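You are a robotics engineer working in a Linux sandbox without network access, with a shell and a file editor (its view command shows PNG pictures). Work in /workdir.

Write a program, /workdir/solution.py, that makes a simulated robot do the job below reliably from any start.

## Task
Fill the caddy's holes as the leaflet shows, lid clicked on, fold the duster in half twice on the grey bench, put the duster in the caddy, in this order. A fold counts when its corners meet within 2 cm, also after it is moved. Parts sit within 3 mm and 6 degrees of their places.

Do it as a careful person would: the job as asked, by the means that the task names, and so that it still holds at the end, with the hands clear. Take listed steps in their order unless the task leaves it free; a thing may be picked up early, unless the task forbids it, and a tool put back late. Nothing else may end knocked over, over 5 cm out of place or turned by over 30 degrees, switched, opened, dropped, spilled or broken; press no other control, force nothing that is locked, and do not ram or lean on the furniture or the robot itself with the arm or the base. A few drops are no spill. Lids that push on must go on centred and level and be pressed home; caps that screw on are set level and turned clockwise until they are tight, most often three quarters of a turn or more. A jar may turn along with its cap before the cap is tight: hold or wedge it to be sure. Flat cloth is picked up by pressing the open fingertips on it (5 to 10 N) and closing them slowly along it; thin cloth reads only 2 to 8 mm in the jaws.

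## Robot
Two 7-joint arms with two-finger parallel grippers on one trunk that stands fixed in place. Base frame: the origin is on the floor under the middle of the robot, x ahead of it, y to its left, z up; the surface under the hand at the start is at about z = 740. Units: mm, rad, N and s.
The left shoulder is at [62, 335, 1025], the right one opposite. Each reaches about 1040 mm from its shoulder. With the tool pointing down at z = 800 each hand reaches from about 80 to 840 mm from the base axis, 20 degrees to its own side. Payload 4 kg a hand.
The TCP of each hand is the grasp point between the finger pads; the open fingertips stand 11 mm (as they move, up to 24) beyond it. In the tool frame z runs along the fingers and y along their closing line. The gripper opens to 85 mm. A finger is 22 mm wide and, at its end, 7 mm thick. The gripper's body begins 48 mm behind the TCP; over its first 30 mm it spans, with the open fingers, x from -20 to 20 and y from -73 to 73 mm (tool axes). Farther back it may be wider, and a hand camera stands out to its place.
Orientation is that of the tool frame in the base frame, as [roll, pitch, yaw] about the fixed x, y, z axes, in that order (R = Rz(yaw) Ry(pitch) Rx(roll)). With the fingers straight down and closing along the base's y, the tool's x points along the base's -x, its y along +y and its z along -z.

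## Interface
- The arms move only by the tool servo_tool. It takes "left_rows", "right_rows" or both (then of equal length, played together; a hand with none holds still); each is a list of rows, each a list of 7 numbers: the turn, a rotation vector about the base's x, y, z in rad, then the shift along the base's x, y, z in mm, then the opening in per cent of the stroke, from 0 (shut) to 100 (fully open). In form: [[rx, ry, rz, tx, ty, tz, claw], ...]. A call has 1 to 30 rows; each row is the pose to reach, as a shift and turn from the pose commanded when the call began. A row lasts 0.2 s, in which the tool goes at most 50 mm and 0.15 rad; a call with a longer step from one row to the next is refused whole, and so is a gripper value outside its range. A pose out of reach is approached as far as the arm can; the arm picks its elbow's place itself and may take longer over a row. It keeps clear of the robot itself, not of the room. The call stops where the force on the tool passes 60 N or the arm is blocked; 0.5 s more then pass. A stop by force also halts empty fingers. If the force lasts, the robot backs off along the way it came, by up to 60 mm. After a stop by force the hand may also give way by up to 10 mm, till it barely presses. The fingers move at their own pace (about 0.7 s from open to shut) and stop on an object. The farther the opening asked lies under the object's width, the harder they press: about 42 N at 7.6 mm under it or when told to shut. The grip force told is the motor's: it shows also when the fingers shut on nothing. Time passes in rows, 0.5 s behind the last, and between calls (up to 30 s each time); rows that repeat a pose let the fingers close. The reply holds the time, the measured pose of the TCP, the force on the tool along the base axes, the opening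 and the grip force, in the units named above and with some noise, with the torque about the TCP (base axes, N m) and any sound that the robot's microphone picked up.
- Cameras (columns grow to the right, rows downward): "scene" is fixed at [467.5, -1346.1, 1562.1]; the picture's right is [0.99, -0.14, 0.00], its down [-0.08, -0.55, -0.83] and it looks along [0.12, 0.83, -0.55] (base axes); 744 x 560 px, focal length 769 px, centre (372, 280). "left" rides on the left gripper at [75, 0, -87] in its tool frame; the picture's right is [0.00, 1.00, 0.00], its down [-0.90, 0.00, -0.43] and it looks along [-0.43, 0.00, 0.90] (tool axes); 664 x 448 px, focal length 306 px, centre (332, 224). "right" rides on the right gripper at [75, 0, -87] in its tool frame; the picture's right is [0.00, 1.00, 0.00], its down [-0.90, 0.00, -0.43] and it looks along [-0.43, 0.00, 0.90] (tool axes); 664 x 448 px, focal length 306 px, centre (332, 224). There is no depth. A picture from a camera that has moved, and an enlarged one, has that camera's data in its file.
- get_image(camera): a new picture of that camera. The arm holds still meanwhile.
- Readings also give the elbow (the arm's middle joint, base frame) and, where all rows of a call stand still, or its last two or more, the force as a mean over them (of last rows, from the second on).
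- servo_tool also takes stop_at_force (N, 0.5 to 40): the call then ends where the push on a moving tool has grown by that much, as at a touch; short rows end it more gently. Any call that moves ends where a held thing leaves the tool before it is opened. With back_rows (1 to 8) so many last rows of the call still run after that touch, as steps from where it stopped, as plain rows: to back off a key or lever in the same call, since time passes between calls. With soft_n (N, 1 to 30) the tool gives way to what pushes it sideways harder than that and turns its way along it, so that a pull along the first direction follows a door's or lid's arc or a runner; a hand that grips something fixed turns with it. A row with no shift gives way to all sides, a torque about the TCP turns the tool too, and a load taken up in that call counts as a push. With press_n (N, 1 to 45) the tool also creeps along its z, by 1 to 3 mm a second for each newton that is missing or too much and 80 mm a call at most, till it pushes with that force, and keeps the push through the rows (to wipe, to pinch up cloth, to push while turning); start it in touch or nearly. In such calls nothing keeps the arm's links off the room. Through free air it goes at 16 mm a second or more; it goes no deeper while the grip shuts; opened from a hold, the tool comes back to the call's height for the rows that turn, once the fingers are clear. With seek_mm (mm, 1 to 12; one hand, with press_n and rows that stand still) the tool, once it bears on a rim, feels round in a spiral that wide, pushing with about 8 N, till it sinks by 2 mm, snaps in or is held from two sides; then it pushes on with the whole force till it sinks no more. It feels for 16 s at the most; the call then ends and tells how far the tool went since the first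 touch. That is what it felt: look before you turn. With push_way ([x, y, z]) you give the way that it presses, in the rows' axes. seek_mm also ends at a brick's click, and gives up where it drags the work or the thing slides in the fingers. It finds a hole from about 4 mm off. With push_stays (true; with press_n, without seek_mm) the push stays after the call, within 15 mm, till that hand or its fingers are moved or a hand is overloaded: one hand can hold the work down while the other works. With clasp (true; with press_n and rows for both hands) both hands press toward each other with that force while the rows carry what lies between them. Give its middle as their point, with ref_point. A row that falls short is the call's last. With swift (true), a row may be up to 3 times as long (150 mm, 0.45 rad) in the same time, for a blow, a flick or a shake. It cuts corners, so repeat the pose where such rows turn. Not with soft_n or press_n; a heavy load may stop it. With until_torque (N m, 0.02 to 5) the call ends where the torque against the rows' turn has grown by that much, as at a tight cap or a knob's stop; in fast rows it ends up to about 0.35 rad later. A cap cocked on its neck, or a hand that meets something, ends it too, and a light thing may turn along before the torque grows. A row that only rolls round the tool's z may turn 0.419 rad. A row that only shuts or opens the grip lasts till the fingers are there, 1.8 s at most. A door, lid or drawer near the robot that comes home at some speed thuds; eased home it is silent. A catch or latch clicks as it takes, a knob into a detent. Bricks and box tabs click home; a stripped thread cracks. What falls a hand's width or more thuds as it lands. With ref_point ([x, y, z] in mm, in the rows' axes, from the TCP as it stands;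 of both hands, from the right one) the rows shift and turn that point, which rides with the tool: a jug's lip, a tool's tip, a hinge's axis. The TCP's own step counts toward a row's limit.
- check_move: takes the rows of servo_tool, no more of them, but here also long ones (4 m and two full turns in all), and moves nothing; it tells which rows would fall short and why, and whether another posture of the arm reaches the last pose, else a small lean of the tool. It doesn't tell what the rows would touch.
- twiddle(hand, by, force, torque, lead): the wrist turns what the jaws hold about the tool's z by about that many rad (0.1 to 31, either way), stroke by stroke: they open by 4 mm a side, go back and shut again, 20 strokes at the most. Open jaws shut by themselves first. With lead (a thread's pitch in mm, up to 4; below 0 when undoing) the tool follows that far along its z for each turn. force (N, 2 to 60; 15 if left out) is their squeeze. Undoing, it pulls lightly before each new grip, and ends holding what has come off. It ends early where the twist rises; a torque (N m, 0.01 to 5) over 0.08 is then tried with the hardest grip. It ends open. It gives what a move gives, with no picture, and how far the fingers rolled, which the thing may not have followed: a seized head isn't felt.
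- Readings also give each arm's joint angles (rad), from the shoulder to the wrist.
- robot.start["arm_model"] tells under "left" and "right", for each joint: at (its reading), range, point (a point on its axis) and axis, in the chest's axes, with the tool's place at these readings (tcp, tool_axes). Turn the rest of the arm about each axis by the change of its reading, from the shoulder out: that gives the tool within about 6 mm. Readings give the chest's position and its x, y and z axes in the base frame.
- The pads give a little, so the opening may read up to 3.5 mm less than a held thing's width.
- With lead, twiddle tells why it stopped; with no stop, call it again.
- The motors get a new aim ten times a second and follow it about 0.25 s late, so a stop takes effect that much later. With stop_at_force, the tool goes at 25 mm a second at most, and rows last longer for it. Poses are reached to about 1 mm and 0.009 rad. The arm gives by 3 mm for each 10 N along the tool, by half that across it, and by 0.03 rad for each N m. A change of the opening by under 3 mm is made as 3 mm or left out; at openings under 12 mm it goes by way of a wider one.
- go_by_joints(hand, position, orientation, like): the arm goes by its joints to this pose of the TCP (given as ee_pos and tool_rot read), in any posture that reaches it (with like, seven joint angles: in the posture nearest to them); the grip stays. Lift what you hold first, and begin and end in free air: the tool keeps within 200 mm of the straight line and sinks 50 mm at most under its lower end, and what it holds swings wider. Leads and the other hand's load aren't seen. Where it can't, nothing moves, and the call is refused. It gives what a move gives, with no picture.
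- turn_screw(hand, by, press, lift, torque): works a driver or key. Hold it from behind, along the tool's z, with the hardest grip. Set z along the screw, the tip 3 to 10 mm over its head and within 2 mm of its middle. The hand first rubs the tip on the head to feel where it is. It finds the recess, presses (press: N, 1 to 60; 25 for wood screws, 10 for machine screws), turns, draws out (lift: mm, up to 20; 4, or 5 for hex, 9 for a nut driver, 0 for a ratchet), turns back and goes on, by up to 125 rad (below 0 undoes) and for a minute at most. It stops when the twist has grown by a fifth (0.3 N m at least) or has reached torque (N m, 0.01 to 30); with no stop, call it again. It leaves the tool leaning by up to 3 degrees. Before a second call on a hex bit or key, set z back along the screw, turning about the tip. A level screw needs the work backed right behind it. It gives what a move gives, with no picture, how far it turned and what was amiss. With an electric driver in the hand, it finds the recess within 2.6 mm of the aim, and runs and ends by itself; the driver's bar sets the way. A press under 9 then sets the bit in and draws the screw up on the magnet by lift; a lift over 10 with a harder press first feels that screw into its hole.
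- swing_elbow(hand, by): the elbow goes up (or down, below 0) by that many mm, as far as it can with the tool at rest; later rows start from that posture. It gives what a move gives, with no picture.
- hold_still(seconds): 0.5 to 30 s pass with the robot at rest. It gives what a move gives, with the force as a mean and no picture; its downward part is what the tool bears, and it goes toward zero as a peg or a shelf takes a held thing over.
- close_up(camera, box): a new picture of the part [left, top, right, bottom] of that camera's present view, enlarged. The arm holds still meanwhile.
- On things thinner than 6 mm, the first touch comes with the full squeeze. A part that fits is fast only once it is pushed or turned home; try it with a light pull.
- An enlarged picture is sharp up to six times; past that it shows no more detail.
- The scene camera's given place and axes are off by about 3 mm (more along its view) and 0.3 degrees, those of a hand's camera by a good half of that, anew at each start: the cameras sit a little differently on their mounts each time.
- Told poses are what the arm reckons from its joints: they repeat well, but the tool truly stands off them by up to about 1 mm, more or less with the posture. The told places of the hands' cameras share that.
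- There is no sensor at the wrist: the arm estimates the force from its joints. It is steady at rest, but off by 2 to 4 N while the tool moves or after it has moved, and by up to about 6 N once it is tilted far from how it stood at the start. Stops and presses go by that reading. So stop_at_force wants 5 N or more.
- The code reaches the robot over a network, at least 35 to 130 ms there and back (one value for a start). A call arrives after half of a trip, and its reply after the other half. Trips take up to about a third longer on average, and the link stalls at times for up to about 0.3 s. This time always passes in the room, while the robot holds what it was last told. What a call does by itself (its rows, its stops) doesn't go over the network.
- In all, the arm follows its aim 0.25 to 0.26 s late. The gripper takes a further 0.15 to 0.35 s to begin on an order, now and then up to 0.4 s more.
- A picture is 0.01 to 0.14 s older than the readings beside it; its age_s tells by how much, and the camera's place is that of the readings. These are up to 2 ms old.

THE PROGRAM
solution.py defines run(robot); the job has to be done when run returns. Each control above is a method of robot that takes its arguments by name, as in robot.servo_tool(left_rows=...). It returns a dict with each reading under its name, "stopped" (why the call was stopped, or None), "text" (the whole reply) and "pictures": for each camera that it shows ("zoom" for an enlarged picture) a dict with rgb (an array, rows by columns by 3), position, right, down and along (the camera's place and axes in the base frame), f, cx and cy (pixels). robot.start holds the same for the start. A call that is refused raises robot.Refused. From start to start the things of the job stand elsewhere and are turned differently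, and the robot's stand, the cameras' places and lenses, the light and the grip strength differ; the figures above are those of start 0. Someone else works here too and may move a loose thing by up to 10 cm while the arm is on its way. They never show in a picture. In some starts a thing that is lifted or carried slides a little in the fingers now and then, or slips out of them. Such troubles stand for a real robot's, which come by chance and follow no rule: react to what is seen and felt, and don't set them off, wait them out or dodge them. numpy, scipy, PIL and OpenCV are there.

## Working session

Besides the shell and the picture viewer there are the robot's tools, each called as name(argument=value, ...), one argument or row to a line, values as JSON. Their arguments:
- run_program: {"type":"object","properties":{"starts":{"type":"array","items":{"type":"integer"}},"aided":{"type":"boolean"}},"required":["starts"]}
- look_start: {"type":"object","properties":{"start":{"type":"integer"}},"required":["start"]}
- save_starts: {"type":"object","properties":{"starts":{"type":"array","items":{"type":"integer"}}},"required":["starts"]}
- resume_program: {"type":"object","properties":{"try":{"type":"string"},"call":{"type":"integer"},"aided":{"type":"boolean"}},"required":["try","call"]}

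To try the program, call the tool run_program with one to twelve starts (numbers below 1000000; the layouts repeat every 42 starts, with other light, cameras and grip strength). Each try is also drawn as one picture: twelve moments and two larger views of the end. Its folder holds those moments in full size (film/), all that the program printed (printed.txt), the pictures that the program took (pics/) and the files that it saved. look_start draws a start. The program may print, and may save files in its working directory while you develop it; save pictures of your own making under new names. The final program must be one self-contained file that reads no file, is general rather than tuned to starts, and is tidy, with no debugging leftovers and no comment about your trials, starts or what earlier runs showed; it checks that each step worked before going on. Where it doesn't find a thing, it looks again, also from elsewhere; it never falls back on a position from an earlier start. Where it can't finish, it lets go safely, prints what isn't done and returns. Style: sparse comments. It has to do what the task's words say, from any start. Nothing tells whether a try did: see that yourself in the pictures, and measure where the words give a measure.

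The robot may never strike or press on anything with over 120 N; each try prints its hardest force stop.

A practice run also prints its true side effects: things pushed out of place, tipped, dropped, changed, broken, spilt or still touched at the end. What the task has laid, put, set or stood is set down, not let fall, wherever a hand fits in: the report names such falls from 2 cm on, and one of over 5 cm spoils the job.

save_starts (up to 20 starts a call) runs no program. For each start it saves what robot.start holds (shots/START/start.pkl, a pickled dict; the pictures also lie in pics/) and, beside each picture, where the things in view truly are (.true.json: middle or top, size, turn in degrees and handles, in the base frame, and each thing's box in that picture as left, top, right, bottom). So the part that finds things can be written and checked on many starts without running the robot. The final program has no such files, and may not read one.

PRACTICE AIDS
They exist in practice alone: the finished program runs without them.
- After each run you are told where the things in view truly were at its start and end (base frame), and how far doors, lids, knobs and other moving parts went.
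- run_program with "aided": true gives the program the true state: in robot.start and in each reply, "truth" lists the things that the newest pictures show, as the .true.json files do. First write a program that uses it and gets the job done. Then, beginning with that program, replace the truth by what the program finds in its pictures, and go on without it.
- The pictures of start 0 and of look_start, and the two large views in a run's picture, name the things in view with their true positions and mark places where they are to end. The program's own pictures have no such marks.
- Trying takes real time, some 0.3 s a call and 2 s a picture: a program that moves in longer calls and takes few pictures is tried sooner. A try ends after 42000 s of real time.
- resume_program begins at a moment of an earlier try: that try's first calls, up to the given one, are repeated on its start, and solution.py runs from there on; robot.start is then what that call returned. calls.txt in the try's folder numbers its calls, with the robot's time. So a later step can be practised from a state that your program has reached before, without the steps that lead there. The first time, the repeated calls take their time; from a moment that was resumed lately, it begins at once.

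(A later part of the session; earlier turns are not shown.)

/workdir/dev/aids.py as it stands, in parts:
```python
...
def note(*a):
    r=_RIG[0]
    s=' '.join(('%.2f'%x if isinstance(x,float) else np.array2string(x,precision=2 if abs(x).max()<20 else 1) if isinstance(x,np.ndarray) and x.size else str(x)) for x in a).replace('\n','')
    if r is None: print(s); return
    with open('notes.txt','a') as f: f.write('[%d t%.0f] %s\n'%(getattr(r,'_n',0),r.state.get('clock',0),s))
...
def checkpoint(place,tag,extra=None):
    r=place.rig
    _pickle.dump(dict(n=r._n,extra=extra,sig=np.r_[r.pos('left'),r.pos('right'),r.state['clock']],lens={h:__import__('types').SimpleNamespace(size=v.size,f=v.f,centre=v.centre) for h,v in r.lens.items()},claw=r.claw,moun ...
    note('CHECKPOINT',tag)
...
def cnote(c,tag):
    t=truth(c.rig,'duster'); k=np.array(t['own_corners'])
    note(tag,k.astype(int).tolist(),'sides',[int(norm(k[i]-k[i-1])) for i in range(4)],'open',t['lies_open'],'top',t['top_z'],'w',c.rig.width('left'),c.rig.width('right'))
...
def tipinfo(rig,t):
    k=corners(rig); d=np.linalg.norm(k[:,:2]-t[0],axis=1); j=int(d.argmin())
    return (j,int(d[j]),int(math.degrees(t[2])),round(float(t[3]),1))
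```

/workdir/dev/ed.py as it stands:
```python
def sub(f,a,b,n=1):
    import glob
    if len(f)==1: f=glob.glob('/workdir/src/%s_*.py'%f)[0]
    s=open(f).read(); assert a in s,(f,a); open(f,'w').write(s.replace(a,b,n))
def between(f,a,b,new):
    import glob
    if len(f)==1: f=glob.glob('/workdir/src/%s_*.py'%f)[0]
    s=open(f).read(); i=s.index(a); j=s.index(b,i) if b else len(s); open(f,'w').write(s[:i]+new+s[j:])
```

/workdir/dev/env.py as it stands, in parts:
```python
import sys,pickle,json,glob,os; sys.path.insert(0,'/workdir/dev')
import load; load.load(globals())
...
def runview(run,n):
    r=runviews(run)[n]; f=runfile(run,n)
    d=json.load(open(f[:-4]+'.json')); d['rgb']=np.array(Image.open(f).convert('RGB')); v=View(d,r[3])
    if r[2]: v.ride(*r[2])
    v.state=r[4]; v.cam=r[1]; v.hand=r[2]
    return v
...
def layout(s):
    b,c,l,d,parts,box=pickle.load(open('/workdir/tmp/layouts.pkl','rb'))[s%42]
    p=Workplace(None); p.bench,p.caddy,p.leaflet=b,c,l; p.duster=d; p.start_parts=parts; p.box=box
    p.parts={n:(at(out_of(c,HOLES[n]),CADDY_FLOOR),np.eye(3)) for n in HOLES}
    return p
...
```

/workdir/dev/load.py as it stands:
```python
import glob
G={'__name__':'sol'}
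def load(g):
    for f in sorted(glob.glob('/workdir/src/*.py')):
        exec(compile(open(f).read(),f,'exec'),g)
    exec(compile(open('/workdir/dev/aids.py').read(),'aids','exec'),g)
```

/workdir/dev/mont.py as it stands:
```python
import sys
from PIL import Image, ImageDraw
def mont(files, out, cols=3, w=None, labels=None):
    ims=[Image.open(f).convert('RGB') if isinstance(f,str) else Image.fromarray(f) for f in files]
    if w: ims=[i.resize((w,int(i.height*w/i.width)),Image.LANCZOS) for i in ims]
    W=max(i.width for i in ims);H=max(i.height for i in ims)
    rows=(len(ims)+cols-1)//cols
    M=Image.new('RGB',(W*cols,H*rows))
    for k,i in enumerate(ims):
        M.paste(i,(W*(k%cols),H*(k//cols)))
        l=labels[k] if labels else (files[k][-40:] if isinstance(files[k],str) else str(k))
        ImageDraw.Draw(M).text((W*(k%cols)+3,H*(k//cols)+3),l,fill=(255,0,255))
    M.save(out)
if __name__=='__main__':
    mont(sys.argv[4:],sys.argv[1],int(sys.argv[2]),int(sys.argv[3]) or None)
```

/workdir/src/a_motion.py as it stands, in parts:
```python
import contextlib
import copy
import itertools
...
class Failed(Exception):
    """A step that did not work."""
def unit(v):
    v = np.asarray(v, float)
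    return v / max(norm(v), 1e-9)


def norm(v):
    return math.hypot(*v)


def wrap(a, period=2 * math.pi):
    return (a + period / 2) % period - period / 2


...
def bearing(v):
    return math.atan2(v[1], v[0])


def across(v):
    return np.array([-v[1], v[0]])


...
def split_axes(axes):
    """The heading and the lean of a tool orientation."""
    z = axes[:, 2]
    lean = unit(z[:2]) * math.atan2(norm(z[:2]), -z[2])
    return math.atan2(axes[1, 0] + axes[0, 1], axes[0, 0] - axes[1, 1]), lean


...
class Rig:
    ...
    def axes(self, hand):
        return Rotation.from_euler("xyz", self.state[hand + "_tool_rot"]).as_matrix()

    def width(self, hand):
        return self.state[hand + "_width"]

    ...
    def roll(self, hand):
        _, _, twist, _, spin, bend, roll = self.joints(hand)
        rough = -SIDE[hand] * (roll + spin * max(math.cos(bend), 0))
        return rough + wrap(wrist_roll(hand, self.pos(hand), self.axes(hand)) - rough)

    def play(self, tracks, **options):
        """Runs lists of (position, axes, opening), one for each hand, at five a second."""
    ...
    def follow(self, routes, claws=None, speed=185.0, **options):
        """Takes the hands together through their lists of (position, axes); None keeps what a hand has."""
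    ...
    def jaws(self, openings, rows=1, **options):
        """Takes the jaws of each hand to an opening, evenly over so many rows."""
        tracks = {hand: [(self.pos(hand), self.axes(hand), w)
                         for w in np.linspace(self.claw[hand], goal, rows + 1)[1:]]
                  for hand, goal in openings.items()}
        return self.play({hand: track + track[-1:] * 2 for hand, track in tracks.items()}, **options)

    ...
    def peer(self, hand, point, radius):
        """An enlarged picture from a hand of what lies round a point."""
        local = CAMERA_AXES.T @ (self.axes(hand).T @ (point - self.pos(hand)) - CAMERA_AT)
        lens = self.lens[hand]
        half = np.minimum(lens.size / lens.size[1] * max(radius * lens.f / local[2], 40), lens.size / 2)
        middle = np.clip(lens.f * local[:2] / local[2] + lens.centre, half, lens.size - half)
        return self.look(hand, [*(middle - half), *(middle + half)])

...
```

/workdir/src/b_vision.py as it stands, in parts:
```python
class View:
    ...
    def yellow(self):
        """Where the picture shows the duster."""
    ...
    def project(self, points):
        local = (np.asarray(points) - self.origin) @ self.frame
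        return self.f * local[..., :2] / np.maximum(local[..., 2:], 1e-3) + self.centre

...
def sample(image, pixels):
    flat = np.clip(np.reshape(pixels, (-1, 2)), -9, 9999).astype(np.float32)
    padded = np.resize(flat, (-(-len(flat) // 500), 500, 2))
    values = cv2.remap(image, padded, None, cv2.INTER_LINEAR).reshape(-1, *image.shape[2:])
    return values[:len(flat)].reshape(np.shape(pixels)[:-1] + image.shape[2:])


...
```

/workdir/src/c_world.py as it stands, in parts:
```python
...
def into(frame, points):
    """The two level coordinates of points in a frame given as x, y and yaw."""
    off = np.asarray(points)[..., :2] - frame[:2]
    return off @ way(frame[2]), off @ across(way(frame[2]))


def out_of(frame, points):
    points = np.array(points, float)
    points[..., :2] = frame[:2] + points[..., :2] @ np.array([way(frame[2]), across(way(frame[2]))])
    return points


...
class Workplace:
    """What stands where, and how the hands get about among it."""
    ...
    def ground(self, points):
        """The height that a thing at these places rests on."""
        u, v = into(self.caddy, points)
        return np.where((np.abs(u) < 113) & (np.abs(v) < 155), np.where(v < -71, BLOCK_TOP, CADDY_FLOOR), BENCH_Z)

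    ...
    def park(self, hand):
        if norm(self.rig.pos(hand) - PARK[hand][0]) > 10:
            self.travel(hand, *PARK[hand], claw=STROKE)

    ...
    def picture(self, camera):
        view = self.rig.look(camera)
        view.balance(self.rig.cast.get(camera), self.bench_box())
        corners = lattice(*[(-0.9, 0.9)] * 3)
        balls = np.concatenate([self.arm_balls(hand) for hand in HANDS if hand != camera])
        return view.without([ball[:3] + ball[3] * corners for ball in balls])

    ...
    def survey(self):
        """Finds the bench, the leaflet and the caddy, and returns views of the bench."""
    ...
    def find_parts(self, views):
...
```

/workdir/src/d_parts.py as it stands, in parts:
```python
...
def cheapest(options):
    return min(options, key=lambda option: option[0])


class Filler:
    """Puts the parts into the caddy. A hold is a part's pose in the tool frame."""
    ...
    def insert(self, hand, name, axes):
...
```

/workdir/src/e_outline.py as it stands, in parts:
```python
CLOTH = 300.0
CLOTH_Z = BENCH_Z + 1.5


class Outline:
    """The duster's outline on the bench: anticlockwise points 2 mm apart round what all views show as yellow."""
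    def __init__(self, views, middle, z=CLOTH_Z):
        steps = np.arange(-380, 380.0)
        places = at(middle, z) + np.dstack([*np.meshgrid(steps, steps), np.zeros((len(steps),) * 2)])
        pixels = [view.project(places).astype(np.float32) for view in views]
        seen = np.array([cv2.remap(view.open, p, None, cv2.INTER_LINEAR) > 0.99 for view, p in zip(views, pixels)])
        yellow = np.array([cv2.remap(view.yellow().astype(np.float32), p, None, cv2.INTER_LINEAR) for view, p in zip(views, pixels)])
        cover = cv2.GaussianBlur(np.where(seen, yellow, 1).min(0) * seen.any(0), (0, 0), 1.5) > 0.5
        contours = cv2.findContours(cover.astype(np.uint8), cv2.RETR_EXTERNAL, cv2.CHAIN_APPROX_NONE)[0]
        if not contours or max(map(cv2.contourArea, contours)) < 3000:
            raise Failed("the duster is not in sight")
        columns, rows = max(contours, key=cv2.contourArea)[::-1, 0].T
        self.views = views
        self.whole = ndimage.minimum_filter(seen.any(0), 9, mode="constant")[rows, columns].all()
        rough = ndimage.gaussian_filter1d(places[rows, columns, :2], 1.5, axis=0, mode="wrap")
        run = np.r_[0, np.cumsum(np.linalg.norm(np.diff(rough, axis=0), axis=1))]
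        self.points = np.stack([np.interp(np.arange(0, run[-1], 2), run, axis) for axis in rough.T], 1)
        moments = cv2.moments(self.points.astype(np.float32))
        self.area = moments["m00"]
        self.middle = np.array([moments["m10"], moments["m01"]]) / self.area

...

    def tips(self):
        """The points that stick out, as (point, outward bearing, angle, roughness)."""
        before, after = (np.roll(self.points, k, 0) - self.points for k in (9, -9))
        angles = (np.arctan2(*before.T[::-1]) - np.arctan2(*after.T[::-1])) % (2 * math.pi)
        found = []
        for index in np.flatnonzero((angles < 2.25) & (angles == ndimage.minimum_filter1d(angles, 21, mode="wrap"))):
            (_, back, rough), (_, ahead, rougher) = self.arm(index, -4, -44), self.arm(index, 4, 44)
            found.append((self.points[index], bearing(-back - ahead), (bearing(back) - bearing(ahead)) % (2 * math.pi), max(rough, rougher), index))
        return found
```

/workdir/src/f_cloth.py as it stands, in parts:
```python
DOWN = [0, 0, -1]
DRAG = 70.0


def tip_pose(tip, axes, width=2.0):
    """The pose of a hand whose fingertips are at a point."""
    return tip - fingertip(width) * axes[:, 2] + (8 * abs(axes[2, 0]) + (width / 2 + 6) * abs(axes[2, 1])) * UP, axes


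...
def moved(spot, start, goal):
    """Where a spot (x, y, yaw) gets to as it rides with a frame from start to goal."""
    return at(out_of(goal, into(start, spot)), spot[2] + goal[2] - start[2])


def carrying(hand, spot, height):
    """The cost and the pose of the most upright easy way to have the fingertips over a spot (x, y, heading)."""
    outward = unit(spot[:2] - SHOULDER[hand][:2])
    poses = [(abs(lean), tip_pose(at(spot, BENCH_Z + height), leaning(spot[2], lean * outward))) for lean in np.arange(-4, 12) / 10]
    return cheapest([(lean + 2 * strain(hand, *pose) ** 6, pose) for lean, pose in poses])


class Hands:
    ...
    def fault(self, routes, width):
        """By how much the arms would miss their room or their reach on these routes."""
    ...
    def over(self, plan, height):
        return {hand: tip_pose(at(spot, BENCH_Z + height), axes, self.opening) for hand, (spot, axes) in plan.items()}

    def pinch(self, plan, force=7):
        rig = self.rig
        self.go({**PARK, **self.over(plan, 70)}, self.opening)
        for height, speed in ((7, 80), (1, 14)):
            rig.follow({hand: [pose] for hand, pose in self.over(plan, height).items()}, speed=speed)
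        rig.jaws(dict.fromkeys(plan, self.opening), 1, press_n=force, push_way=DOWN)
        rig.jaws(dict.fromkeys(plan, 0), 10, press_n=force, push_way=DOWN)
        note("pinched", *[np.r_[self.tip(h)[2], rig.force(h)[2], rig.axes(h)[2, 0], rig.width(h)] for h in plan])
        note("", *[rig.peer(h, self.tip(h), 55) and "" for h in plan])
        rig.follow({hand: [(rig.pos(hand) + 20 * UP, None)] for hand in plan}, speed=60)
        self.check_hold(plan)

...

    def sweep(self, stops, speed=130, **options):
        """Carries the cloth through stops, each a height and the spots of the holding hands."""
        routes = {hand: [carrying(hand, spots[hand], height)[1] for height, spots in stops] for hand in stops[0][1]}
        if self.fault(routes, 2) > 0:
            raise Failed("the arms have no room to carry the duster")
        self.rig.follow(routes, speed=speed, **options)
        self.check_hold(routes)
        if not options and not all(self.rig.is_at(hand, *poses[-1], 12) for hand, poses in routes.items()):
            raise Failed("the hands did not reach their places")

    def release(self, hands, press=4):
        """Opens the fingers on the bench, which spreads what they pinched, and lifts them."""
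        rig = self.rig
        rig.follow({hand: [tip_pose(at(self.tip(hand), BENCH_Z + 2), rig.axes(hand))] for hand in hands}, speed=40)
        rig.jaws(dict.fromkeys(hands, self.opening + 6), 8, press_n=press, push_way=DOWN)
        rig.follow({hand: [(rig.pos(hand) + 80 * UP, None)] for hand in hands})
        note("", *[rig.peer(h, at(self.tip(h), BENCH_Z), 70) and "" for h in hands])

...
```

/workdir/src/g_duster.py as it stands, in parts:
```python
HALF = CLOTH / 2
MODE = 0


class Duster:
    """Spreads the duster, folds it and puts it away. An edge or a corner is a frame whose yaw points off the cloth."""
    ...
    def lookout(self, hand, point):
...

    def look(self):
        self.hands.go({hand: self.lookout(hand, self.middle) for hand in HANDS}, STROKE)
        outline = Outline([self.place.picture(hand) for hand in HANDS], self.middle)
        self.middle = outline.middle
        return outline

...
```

```bash
cd /workdir
python3 - <<'E'
import sys; sys.path.insert(0,'/workdir/dev')
from ed import *
sub('a',"import contextlib\n","import collections\nimport contextlib\n")
sub('e',"CLOTH = 300.0\nCLOTH_Z = BENCH_Z + 1.5\n",'CLOTH = 312.0\nCLOTH_Z = BENCH_Z + 1.5\nTip = collections.namedtuple("Tip", "point outward angle doubt index")\n')
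sub('e',"        yellow = np.array([cv2.remap(view.yellow().astype(np.float32), p, None, cv2.INTER_LINEAR) for view, p in zip(views, pixels)])\n","        self.masks = [view.yellow().astype(np.float32) for view in views]\n        yellow = np.array([cv2.remap(mask, p, None, cv2.INTER_LINEAR) for mask, p in zip(self.masks, pixels)])\n")
between('e',"    def tips(self):",None,'''    def tip(self, index):
        """A point of the outline, with the doubt that it is a flat corner: about 1 for a sure one, 3 for an even chance."""
        point, angles = self.points[index], []
        for reach in (100, 44):
            (_, back, rough), (_, ahead, rougher) = self.arm(index, -4, -reach), self.arm(index, 4, reach)
            angles.append(((bearing(back) - bearing(ahead)) % (2 * math.pi), max(rough, rougher)))
        (wide, roughness), (angle, _) = angles
        outward = bearing(-back - ahead)
        near = self.points.take(index + np.arange(-30, 31), 0, mode="wrap")
        fringe = near[:, None] - across(np.gradient(near, axis=0).T).T[:, None] * np.arange(0.5, 8, 0.5)[:, None]
        fringe = np.dstack([fringe, np.full(fringe.shape[:2], CLOTH_Z)])
        spill = sum(sample(mask, view.project(fringe)).sum(1).mean() for mask, view in zip(self.masks, self.views))
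        fan = [at(point - r * way(outward + a * angle), CLOTH_Z) for r in range(14, 60, 4) for a in np.linspace(-0.35, 0.35, 7)]
        shading = np.mean([sample(cv2.GaussianBlur(view.tones[..., 2], (0, 0), 1.2), view.project(fan)).std() for view in self.views])
        doubt = 0.8 * abs(wide - math.pi / 2) + 0.3 * abs(angle - math.pi / 2) + 0.2 * roughness + 0.25 * spill + 9 * min(shading, 0.2)
        return Tip(point, outward, angle, doubt, index)

    def tips(self):
        before, after = (np.roll(self.points, k, 0) - self.points for k in (9, -9))
        angles = (np.arctan2(*before.T[::-1]) - np.arctan2(*after.T[::-1])) % (2 * math.pi)
        return [self.tip(i) for i in np.flatnonzero((angles < 2.25) & (angles == ndimage.minimum_filter1d(angles, 21, mode="wrap")))]

    def corners(self):
        """The four tips that lie farthest into the corners of the tightest rectangle, anticlockwise."""
        yaw = math.radians(cv2.minAreaRect(self.points.astype(np.float32))[2])
        return [self.tip(int(np.argmax(self.points @ way(yaw + (k + 0.5) * math.pi / 2)))) for k in range(4)]
''')
sub('/workdir/dev/aids.py',"int(math.degrees(t[2])),round","round")
between('f',"    def pinch(self","    def sweep(",'''    def touch(self, plan, force):
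        rig = self.rig
        self.go({**PARK, **self.over(plan, 70)}, self.opening)
        for height, speed in ((7, 80), (1, 14)):
            rig.follow({hand: [pose] for hand, pose in self.over(plan, height).items()}, speed=speed)
        rig.jaws(dict.fromkeys(plan, self.opening), 1, press_n=force, push_way=DOWN)

    def stroke(self, shifts, opening, rows, **options):
        """Moves the fingertips evenly along the bench while the jaws go to an opening."""
        rig = self.rig
        rig.play({hand: [(rig.pos(hand) + t * at(shift, 0), rig.axes(hand), rig.claw[hand] + t * (opening - rig.claw[hand]))
                         for t in np.minimum(np.arange(1, rows + 2) / rows, 1)] for hand, shift in shifts.items()}, **options)

    def lift(self, hands, by=70, speed=120):
        self.rig.follow({hand: [(self.rig.pos(hand) + by * UP, None)] for hand in hands}, speed=speed)

    def pinch(self, plan):
        rig = self.rig
        force = RNG.choice([6, 10])
        self.touch(plan, force)
        rig.jaws(dict.fromkeys(plan, 0), 12, press_n=force, push_way=DOWN)
        before = [rig.width(h) for h in plan]
        self.lift(plan, 20, 50)
        note("pinched", self.opening, force, before, [rig.width(h) for h in plan], [round(float(rig.axes(h)[2, 0]), 1) for h in plan])
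        note("", *[rig.peer(h, self.tip(h), 70) and "" for h in plan])
        self.check_hold(plan)

    def check_hold(self, hands):
        if min(map(self.rig.width, hands)) < 0.5:
            raise Failed("the duster is not in the jaws")

''')
between('f',"    def release(self",None,'''    def lower(self, hands, height):
        self.rig.follow({hand: [tip_pose(at(self.tip(hand), BENCH_Z + height), self.rig.axes(hand))] for hand in hands}, speed=40)

    def let_go(self, middle):
        """Sets down whatever the hands hold of the duster round a place."""
        rig = self.rig
        shut = [hand for hand in HANDS if rig.claw[hand] < 5]
        full = [hand for hand in shut if rig.width(hand) > 0.5]
        held = np.mean([self.tip(hand) for hand in full], 0) if full else at(middle, BENCH_Z)
        if held[2] > BENCH_Z + 60:
            for share, height in ((1, 25), (0.6, 60), (0.3, 60), (1, 200)):
                spots = {hand: at(self.tip(hand)[:2] + share * (middle - held[:2]), split_axes(rig.axes(hand))[0]) for hand in shut}
                routes = {hand: [carrying(hand, spots[hand], h)[1] for h in (held[2] - BENCH_Z, height)] for hand in shut}
                if self.fault(routes, 50) <= 8:
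                    rig.follow(routes, speed=120)
                    break
        if shut:
            rig.jaws(dict.fromkeys(shut, 50), 3)
        rig.follow({hand: [(at(rig.pos(hand), max(rig.pos(hand)[2], 870)), None)] for hand in HANDS})
''')
sub('f',"DRAG = 70.0\n","DRAG = 70.0\nRNG = __import__('random').Random()\n")
sub('g',"MODE = 0\n","")
between('g',"    def look(self):",None,'''    def look(self, z=CLOTH_Z):
        for _ in range(3):
            aim = self.middle
            self.hands.go({hand: self.lookout(hand, aim) for hand in HANDS}, STROKE)
            outline = Outline([self.place.picture(hand) for hand in HANDS], aim, z)
            self.middle = outline.middle
            if outline.whole and norm(outline.middle - aim) < 70 or norm(outline.middle - aim) < 20:
                break
        cnote(self, "LOOK area %.2f" % (outline.area / CLOTH ** 2))
        return outline

    def corner_spot(self, tip, edge=None):
        inset = self.hands.opening / 2 + 8
        if edge is None:
            return at(tip.point - (inset + 6) * way(tip.outward), tip.outward + math.pi / 2)
        side = math.copysign(math.pi / 4, wrap(tip.outward - edge))
        return at(tip.point - inset * way(tip.outward - side) - 24 * way(tip.outward + side), tip.outward + side)

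    def doubt(self, tip):
        return tip.doubt + 0.7 * sum(norm(tip.point - spot) < 25 for spot in self.tried)

    def edge_passes(self, outline, tips):
        """Ways to take the duster by two neighbouring corners and lay it out, as (cost, tips, spots, start, goal, length)."""
        for first, second in itertools.permutations(tips, 2):
            chord, run = norm(second.point - first.point), 2 * ((second.index - first.index) % len(outline.points))
            start = at((first.point + second.point) / 2, bearing(second.point - first.point) - math.pi / 2)
            skew = abs(wrap(first.outward - start[2] + math.pi / 4)) + abs(wrap(second.outward - start[2] - math.pi / 4))
            if 215 < chord < CLOTH + 15 and run < CLOTH + 70:
                cost = self.doubt(first) + self.doubt(second) + 0.5 * skew + max(0, CLOTH - 20 - run) / 25
                for hands, yaw in ((HANDS[::-1], self.square[2]), (HANDS, self.square[2] + math.pi)):
                    swing = wrap(yaw - start[2])
                    spots = {hand: self.corner_spot(tip, start[2]) for hand, tip in zip(hands, (first, second))}
                    if abs(swing) < 1.9:
                        goal = at(self.square[:2] + (HALF - 35) * way(yaw), start[2] + swing)
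                        yield cost + 0.1 * swing ** 2, (first, second), spots, start, goal, CLOTH

    def corner_passes(self, outline, tips):
        """Ways to take the duster by one corner and trail it out."""
        base = 6.3 + RNG.uniform(-1.5, 1.5) + 12 * max(0, outline.area / CLOTH ** 2 - 0.55)
        for tip, hand in itertools.product(tips, HANDS):
            start, goal = at(tip.point, tip.outward), self.kites[hand]
            goal = at(goal[:2] - 35 * way(goal[2]), start[2] + wrap(goal[2] - start[2]))
            cost = base + 0.4 * self.doubt(tip) - norm(tip.point - outline.middle) / 150
            yield cost, (tip,), {hand: self.corner_spot(tip)}, start, goal, 1.41 * CLOTH

    def choose(self, passes):
        """The cheapest of these passes that the hands can make, with its plan in place of its spots."""
        best = (math.inf,)
        for cost, held, spots, start, goal, length in sorted(passes, key=lambda option: option[0]):
            if cost < best[0]:
                effort, plan = self.hands.plan(spots, {hand: moved(spot, start, goal) for hand, spot in spots.items()})
                best = cheapest([best, (cost + 0.25 * effort, held, plan, start, goal, length)])
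        if best[0] == math.inf:
            raise Failed("no hand gets at the duster")
        note("PASS", "".join(h[0] for h in best[2]), best[0], [tipinfo(self.rig, t) for t in best[1]], "|", best[3], best[4])
        return best[1:]

    def trail(self, plan, start, goal, length, drag, slack):
        """Lifts the pinched duster clear, takes up the slack between the hands and trails it onto the bench."""
        spots = {hand: spot.copy() for hand, (spot, _) in plan.items()}
        length += np.mean([into(start, spot)[0] for spot in spots.values()]) - self.hands.opening / 2
        floor = float(self.place.ground(goal)) - BENCH_Z

        def stop(frame, height, back=0.0):
            frame = frame - at(back * way(frame[2]), 0)
            return height + floor, {hand: moved(spot, start, frame) for hand, spot in spots.items()}
        first, top = goal - at((length + drag) * way(goal[2]), 0), length + 35 + 70 * (floor > 0)
        above = at((start[:2] + self.middle) / 2, start[2])
        self.hands.sweep([stop(above + t * (first - above), h * top) for t, h in ((0, 0.6), (0.33, 1), (0.67, 1), (1, 1))])
        if len(spots) == 2:
            for spot in spots.values():
                spot[:2] += slack / 2 * np.sign(into(start, spot)[1]) * across(way(start[2]))
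            self.hands.sweep([stop(first, top)], 25, stop_at_force=6)
            for hand, spot in spots.items():
                spot[:2] = moved(self.hands.tip(hand), first, start)[:2]
        cnote(self, "hang F %s" % (self.rig.force("left") - self.rig.force("right")))
        low = 0.14 * length
        self.hands.sweep([stop(first, length + 8), stop(goal, length - low, length - low + 0.3 * drag), stop(goal, 20, 22), stop(goal, 7)], 100)
        cnote(self, "laid")

    def lay_out(self, outline):
        """Takes the duster up by the likeliest corners and lays it out again."""
        hands, tips = self.hands, outline.tips()
        hands.opening = RNG.choice([56, 68, 80])
        held, plan, start, goal, length = self.choose([*self.edge_passes(outline, tips), *self.corner_passes(outline, tips)])
        self.tried = self.tried[-3:] + [tip.point for tip in held]
        hands.pinch(plan)
        self.trail(plan, start, goal, length, DRAG, CLOTH - norm(held[0].point - held[-1].point))
        self.middle = goal[:2] - (length / 2 - 35) * way(goal[2])
        hands.lower(plan, 2)
        onward = {hand: (hands.opening / 2 + 4) * way(goal[2]) for hand in plan}
        hands.stroke(onward, min(STROKE, hands.opening + 6), 9, press_n=5, push_way=DOWN)
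        hands.lift(plan)

    def smooth(self, corners):
        """Pulls two opposite corners apart under the fingertips."""
        hands, options = self.hands, []
        hands.opening = 16
        pull = (1.414 * CLOTH - norm(corners[0].point - corners[1].point)) / 2 + 6
        for pair in itertools.permutations(corners):
            ways = {hand: unit(tip.point - other.point) for hand, tip, other in zip(HANDS, pair, pair[::-1])}
            points = {hand: tip.point - 32 * ways[hand] for hand, tip in zip(HANDS, pair)}
            spots = {hand: at(point, bearing(point - SHOULDER[hand][:2])) for hand, point in points.items()}
            options.append((*hands.plan(spots, {hand: spots[hand] + at(pull * ways[hand], 0) for hand in HANDS}), ways))
        cost, plan, ways = cheapest(options)
        if plan is None:
            raise Failed("the hands do not get at the corners")
        note("SMOOTH", pull, cost)
        hands.touch(plan, 5)
        hands.stroke({hand: pull * ways[hand] for hand in HANDS}, hands.opening, 3 + int(pull / 5), press_n=5, push_way=DOWN)
        cnote(self, "smoothed F %s" % (self.rig.force("left") - self.rig.force("right")))
        hands.lift(plan)

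    def spread(self):
        smoothed = 0
        for attempt in range(10):
            try:
                outline = self.look()
                corners = outline.corners()
                sides = [norm(corners[k].point - corners[k - 1].point) for k in range(4)]
                note("quad", np.array(sides), np.array([c.angle for c in corners]))
                if outline.area > 0.94 * CLOTH ** 2 and min(sides) > CLOTH - 14:
                    return outline
                if outline.area > 0.78 * CLOTH ** 2 and min(sides) > 250 and max(c.angle for c in corners) < 2 and smoothed < 2:
                    smoothed += 1
                    for pair in (corners[::2], corners[1::2]):
                        if norm(pair[0].point - pair[1].point) < 1.414 * CLOTH - 8:
                            self.smooth(pair)
                else:
                    smoothed = 0
                    self.lay_out(outline)
            except Failed as trouble:
                note("TROUBLE", trouble)
                self.hands.let_go(self.square[:2])
        raise Failed("the duster could not be spread")

    def tip_over(self, plan, goal):
        hands = self.hands
        hands.lower(plan, 6 + float(self.place.ground(goal)) - BENCH_Z)
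        self.rig.jaws(dict.fromkeys(plan, 16), 2)
        hands.stroke(dict.fromkeys(plan, (hands.opening / 2 + 5) * way(goal[2])), 16, 6)
        hands.lift(plan)

    def fold(self, outline, both):
        hands, passes = self.hands, []
        hands.opening = RNG.choice([56, 68, 80])
        corners = [tip.point for tip in outline.corners()]
        for k in range(4):
            right, left = (corners[k - 3] + corners[k - 2]) / 2, (corners[k - 1] + corners[k]) / 2
            start = at((right + left) / 2, bearing(left - right) - math.pi / 2)
            if both and (left - right)[1] > 0.6 * CLOTH:
                spots = {hand: at(out_of(start, (0, (HALF - 35) * SIDE[hand])), start[2] + math.pi / 2) for hand in HANDS}
                passes.append((0, (), spots, start, at(out_of(self.square, (50, 0)), start[2] + wrap(self.square[2] - start[2])), HALF))
            if not both and norm(left - right) < 0.75 * CLOTH:
                for hand in HANDS:
                    passes.append((0, (), {hand: start + [0, 0, math.pi / 2]}, start, at(out_of(start, (50, 0)), start[2]), HALF))
        _, plan, start, goal, length = self.choose(passes)
        hands.pinch(plan)
        self.trail(plan, start, goal, length, 35, 3)
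        self.tip_over(plan, goal)
        self.middle = goal[:2] - 50 * way(goal[2])
''')
E
cat > solution.py <<'E'
import os; os.environ['OPENBLAS_NUM_THREADS']='1'
import sys; sys.path.insert(0,'/workdir/dev')
import load; load.load(globals())
def run(robot):
    place=Workplace(Rig(robot))
    place.find_parts(place.survey())
    f=Filler(place)
    import io
    with contextlib.redirect_stdout(io.StringIO()):
        for n in PARTS:
            try: f.fit(n)
            except Failed as e: note('FAILED',e)
    for h in HANDS: place.park(h)
    checkpoint(place,'filled')
    d=Duster(place)
    try:
        o=d.spread(); checkpoint(place,'flat',d.middle)
        d.fold(o,True); o=d.look(); checkpoint(place,'once',d.middle)
        d.fold(o,False); o=d.look(); checkpoint(place,'twice',d.middle)
    except Failed as e: print(e)
E
cat > dev/cl.sh <<'E'
#!/bin/bash
# compact cloth notes: dev/cl.sh runprefix [pattern]
P=${2:-"PASS\|pinched\|TROUB\|>>\|LOOK\|ROUTE\|SMOOTH\|CHECK"}
for r in /workdir/runs/$1*; do echo "== $(basename $r)"; sed -n '/CHECKPOINT filled\|restored/,$p' $r/notes.txt | tail -n +2 | grep "$P" | sed -e 's/ top .*//' -e 's/; the commanded.*//' -e 's/\(PASS.*\) | .*/\1/' -e 's/LOOK area \(....\).*/LOOK \1/' -e 's/^\[\([0-9]*\) t[0-9]*\]/\1/' -e 's/^[0-9]* PASS/P/' -e 's/the duster //' -e 's/stopped in row/row/' -e 's/the held thing left the tool/lost/' -e 's/  */ /g' -e 's/, /,/g' | tr '\n' '|' | sed 's/|\([0-9]* LOOK\)/\n\1/g' | cut -c1-${W:-230}; echo; done
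E
chmod +x dev/cl.sh; python3 -c "
exec(open('/workdir/dev/env.py').read())
vs=[runview('018_start23',n) for n in (207,208)]
o=Outline(vs,[540,0]); print(o.corners(),o.whole)
p=layout(23); p.heap=p.duster[None,:2]; d=Duster(p); d.hands.opening=68
tipinfo=lambda *a:0
print(d.choose([*d.edge_passes(o,o.tips()),*d.corner_passes(o,o.tips())])[2:])"
```

```text
[Tip(point=array([389.7, 155. ]), outward=2.300641046682843, angle=1.201852417117336, doubt=np.float64(1.740160776244113), index=293), Tip(point=array([ 380.2, -130.3]), outward=-2.676564847541087, angle=1.1636719504158464, doubt=np.float64(1.3226777088128208), index=439), Tip(point=array([ 675.9, -167.4]), outward=-0.8080979190581928, angle=1.3526682545557067, doubt=np.float64(0.7678732830989836), index=3), Tip(point=array([653. , 131.7]), outward=1.143361971171691, angle=1.7613028949408507, doubt=np.float64(2.7867512477287883), index=156)] True
PASS lr 2.65 [0, 0] | [ 527.6 -148.    -1.7] [411.   -4.   -3.1]
(array([ 527.6, -148. ,   -1.7]), array([411. ,  -4. ,  -3.1]), 312.0)
```

```bash
cd /workdir && ls && cat solution.py && wc -l src/*.py
```

```text
dev
pics
runs
shots
solution.py
src
start0
tmp
import os; os.environ['OPENBLAS_NUM_THREADS']='1'
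import sys; sys.path.insert(0,'/workdir/dev')
import load; load.load(globals())
def run(robot):
    place=Workplace(Rig(robot))
    place.find_parts(place.survey())
    f=Filler(place)
    import io
    with contextlib.redirect_stdout(io.StringIO()):
        for n in PARTS:
            try: f.fit(n)
            except Failed as e: note('FAILED',e)
    for h in HANDS: place.park(h)
    checkpoint(place,'filled')
    d=Duster(place)
    try:
        o=d.spread(); checkpoint(place,'flat',d.middle)
        d.fold(o,True); o=d.look(); checkpoint(place,'once',d.middle)
        d.fold(o,False); o=d.look(); checkpoint(place,'twice',d.middle)
    except Failed as e: print(e)
  290 src/a_motion.py
  374 src/b_vision.py
  369 src/c_world.py
  370 src/d_parts.py
   61 src/e_outline.py
  159 src/f_cloth.py
  207 src/g_duster.py
 1830 total
```

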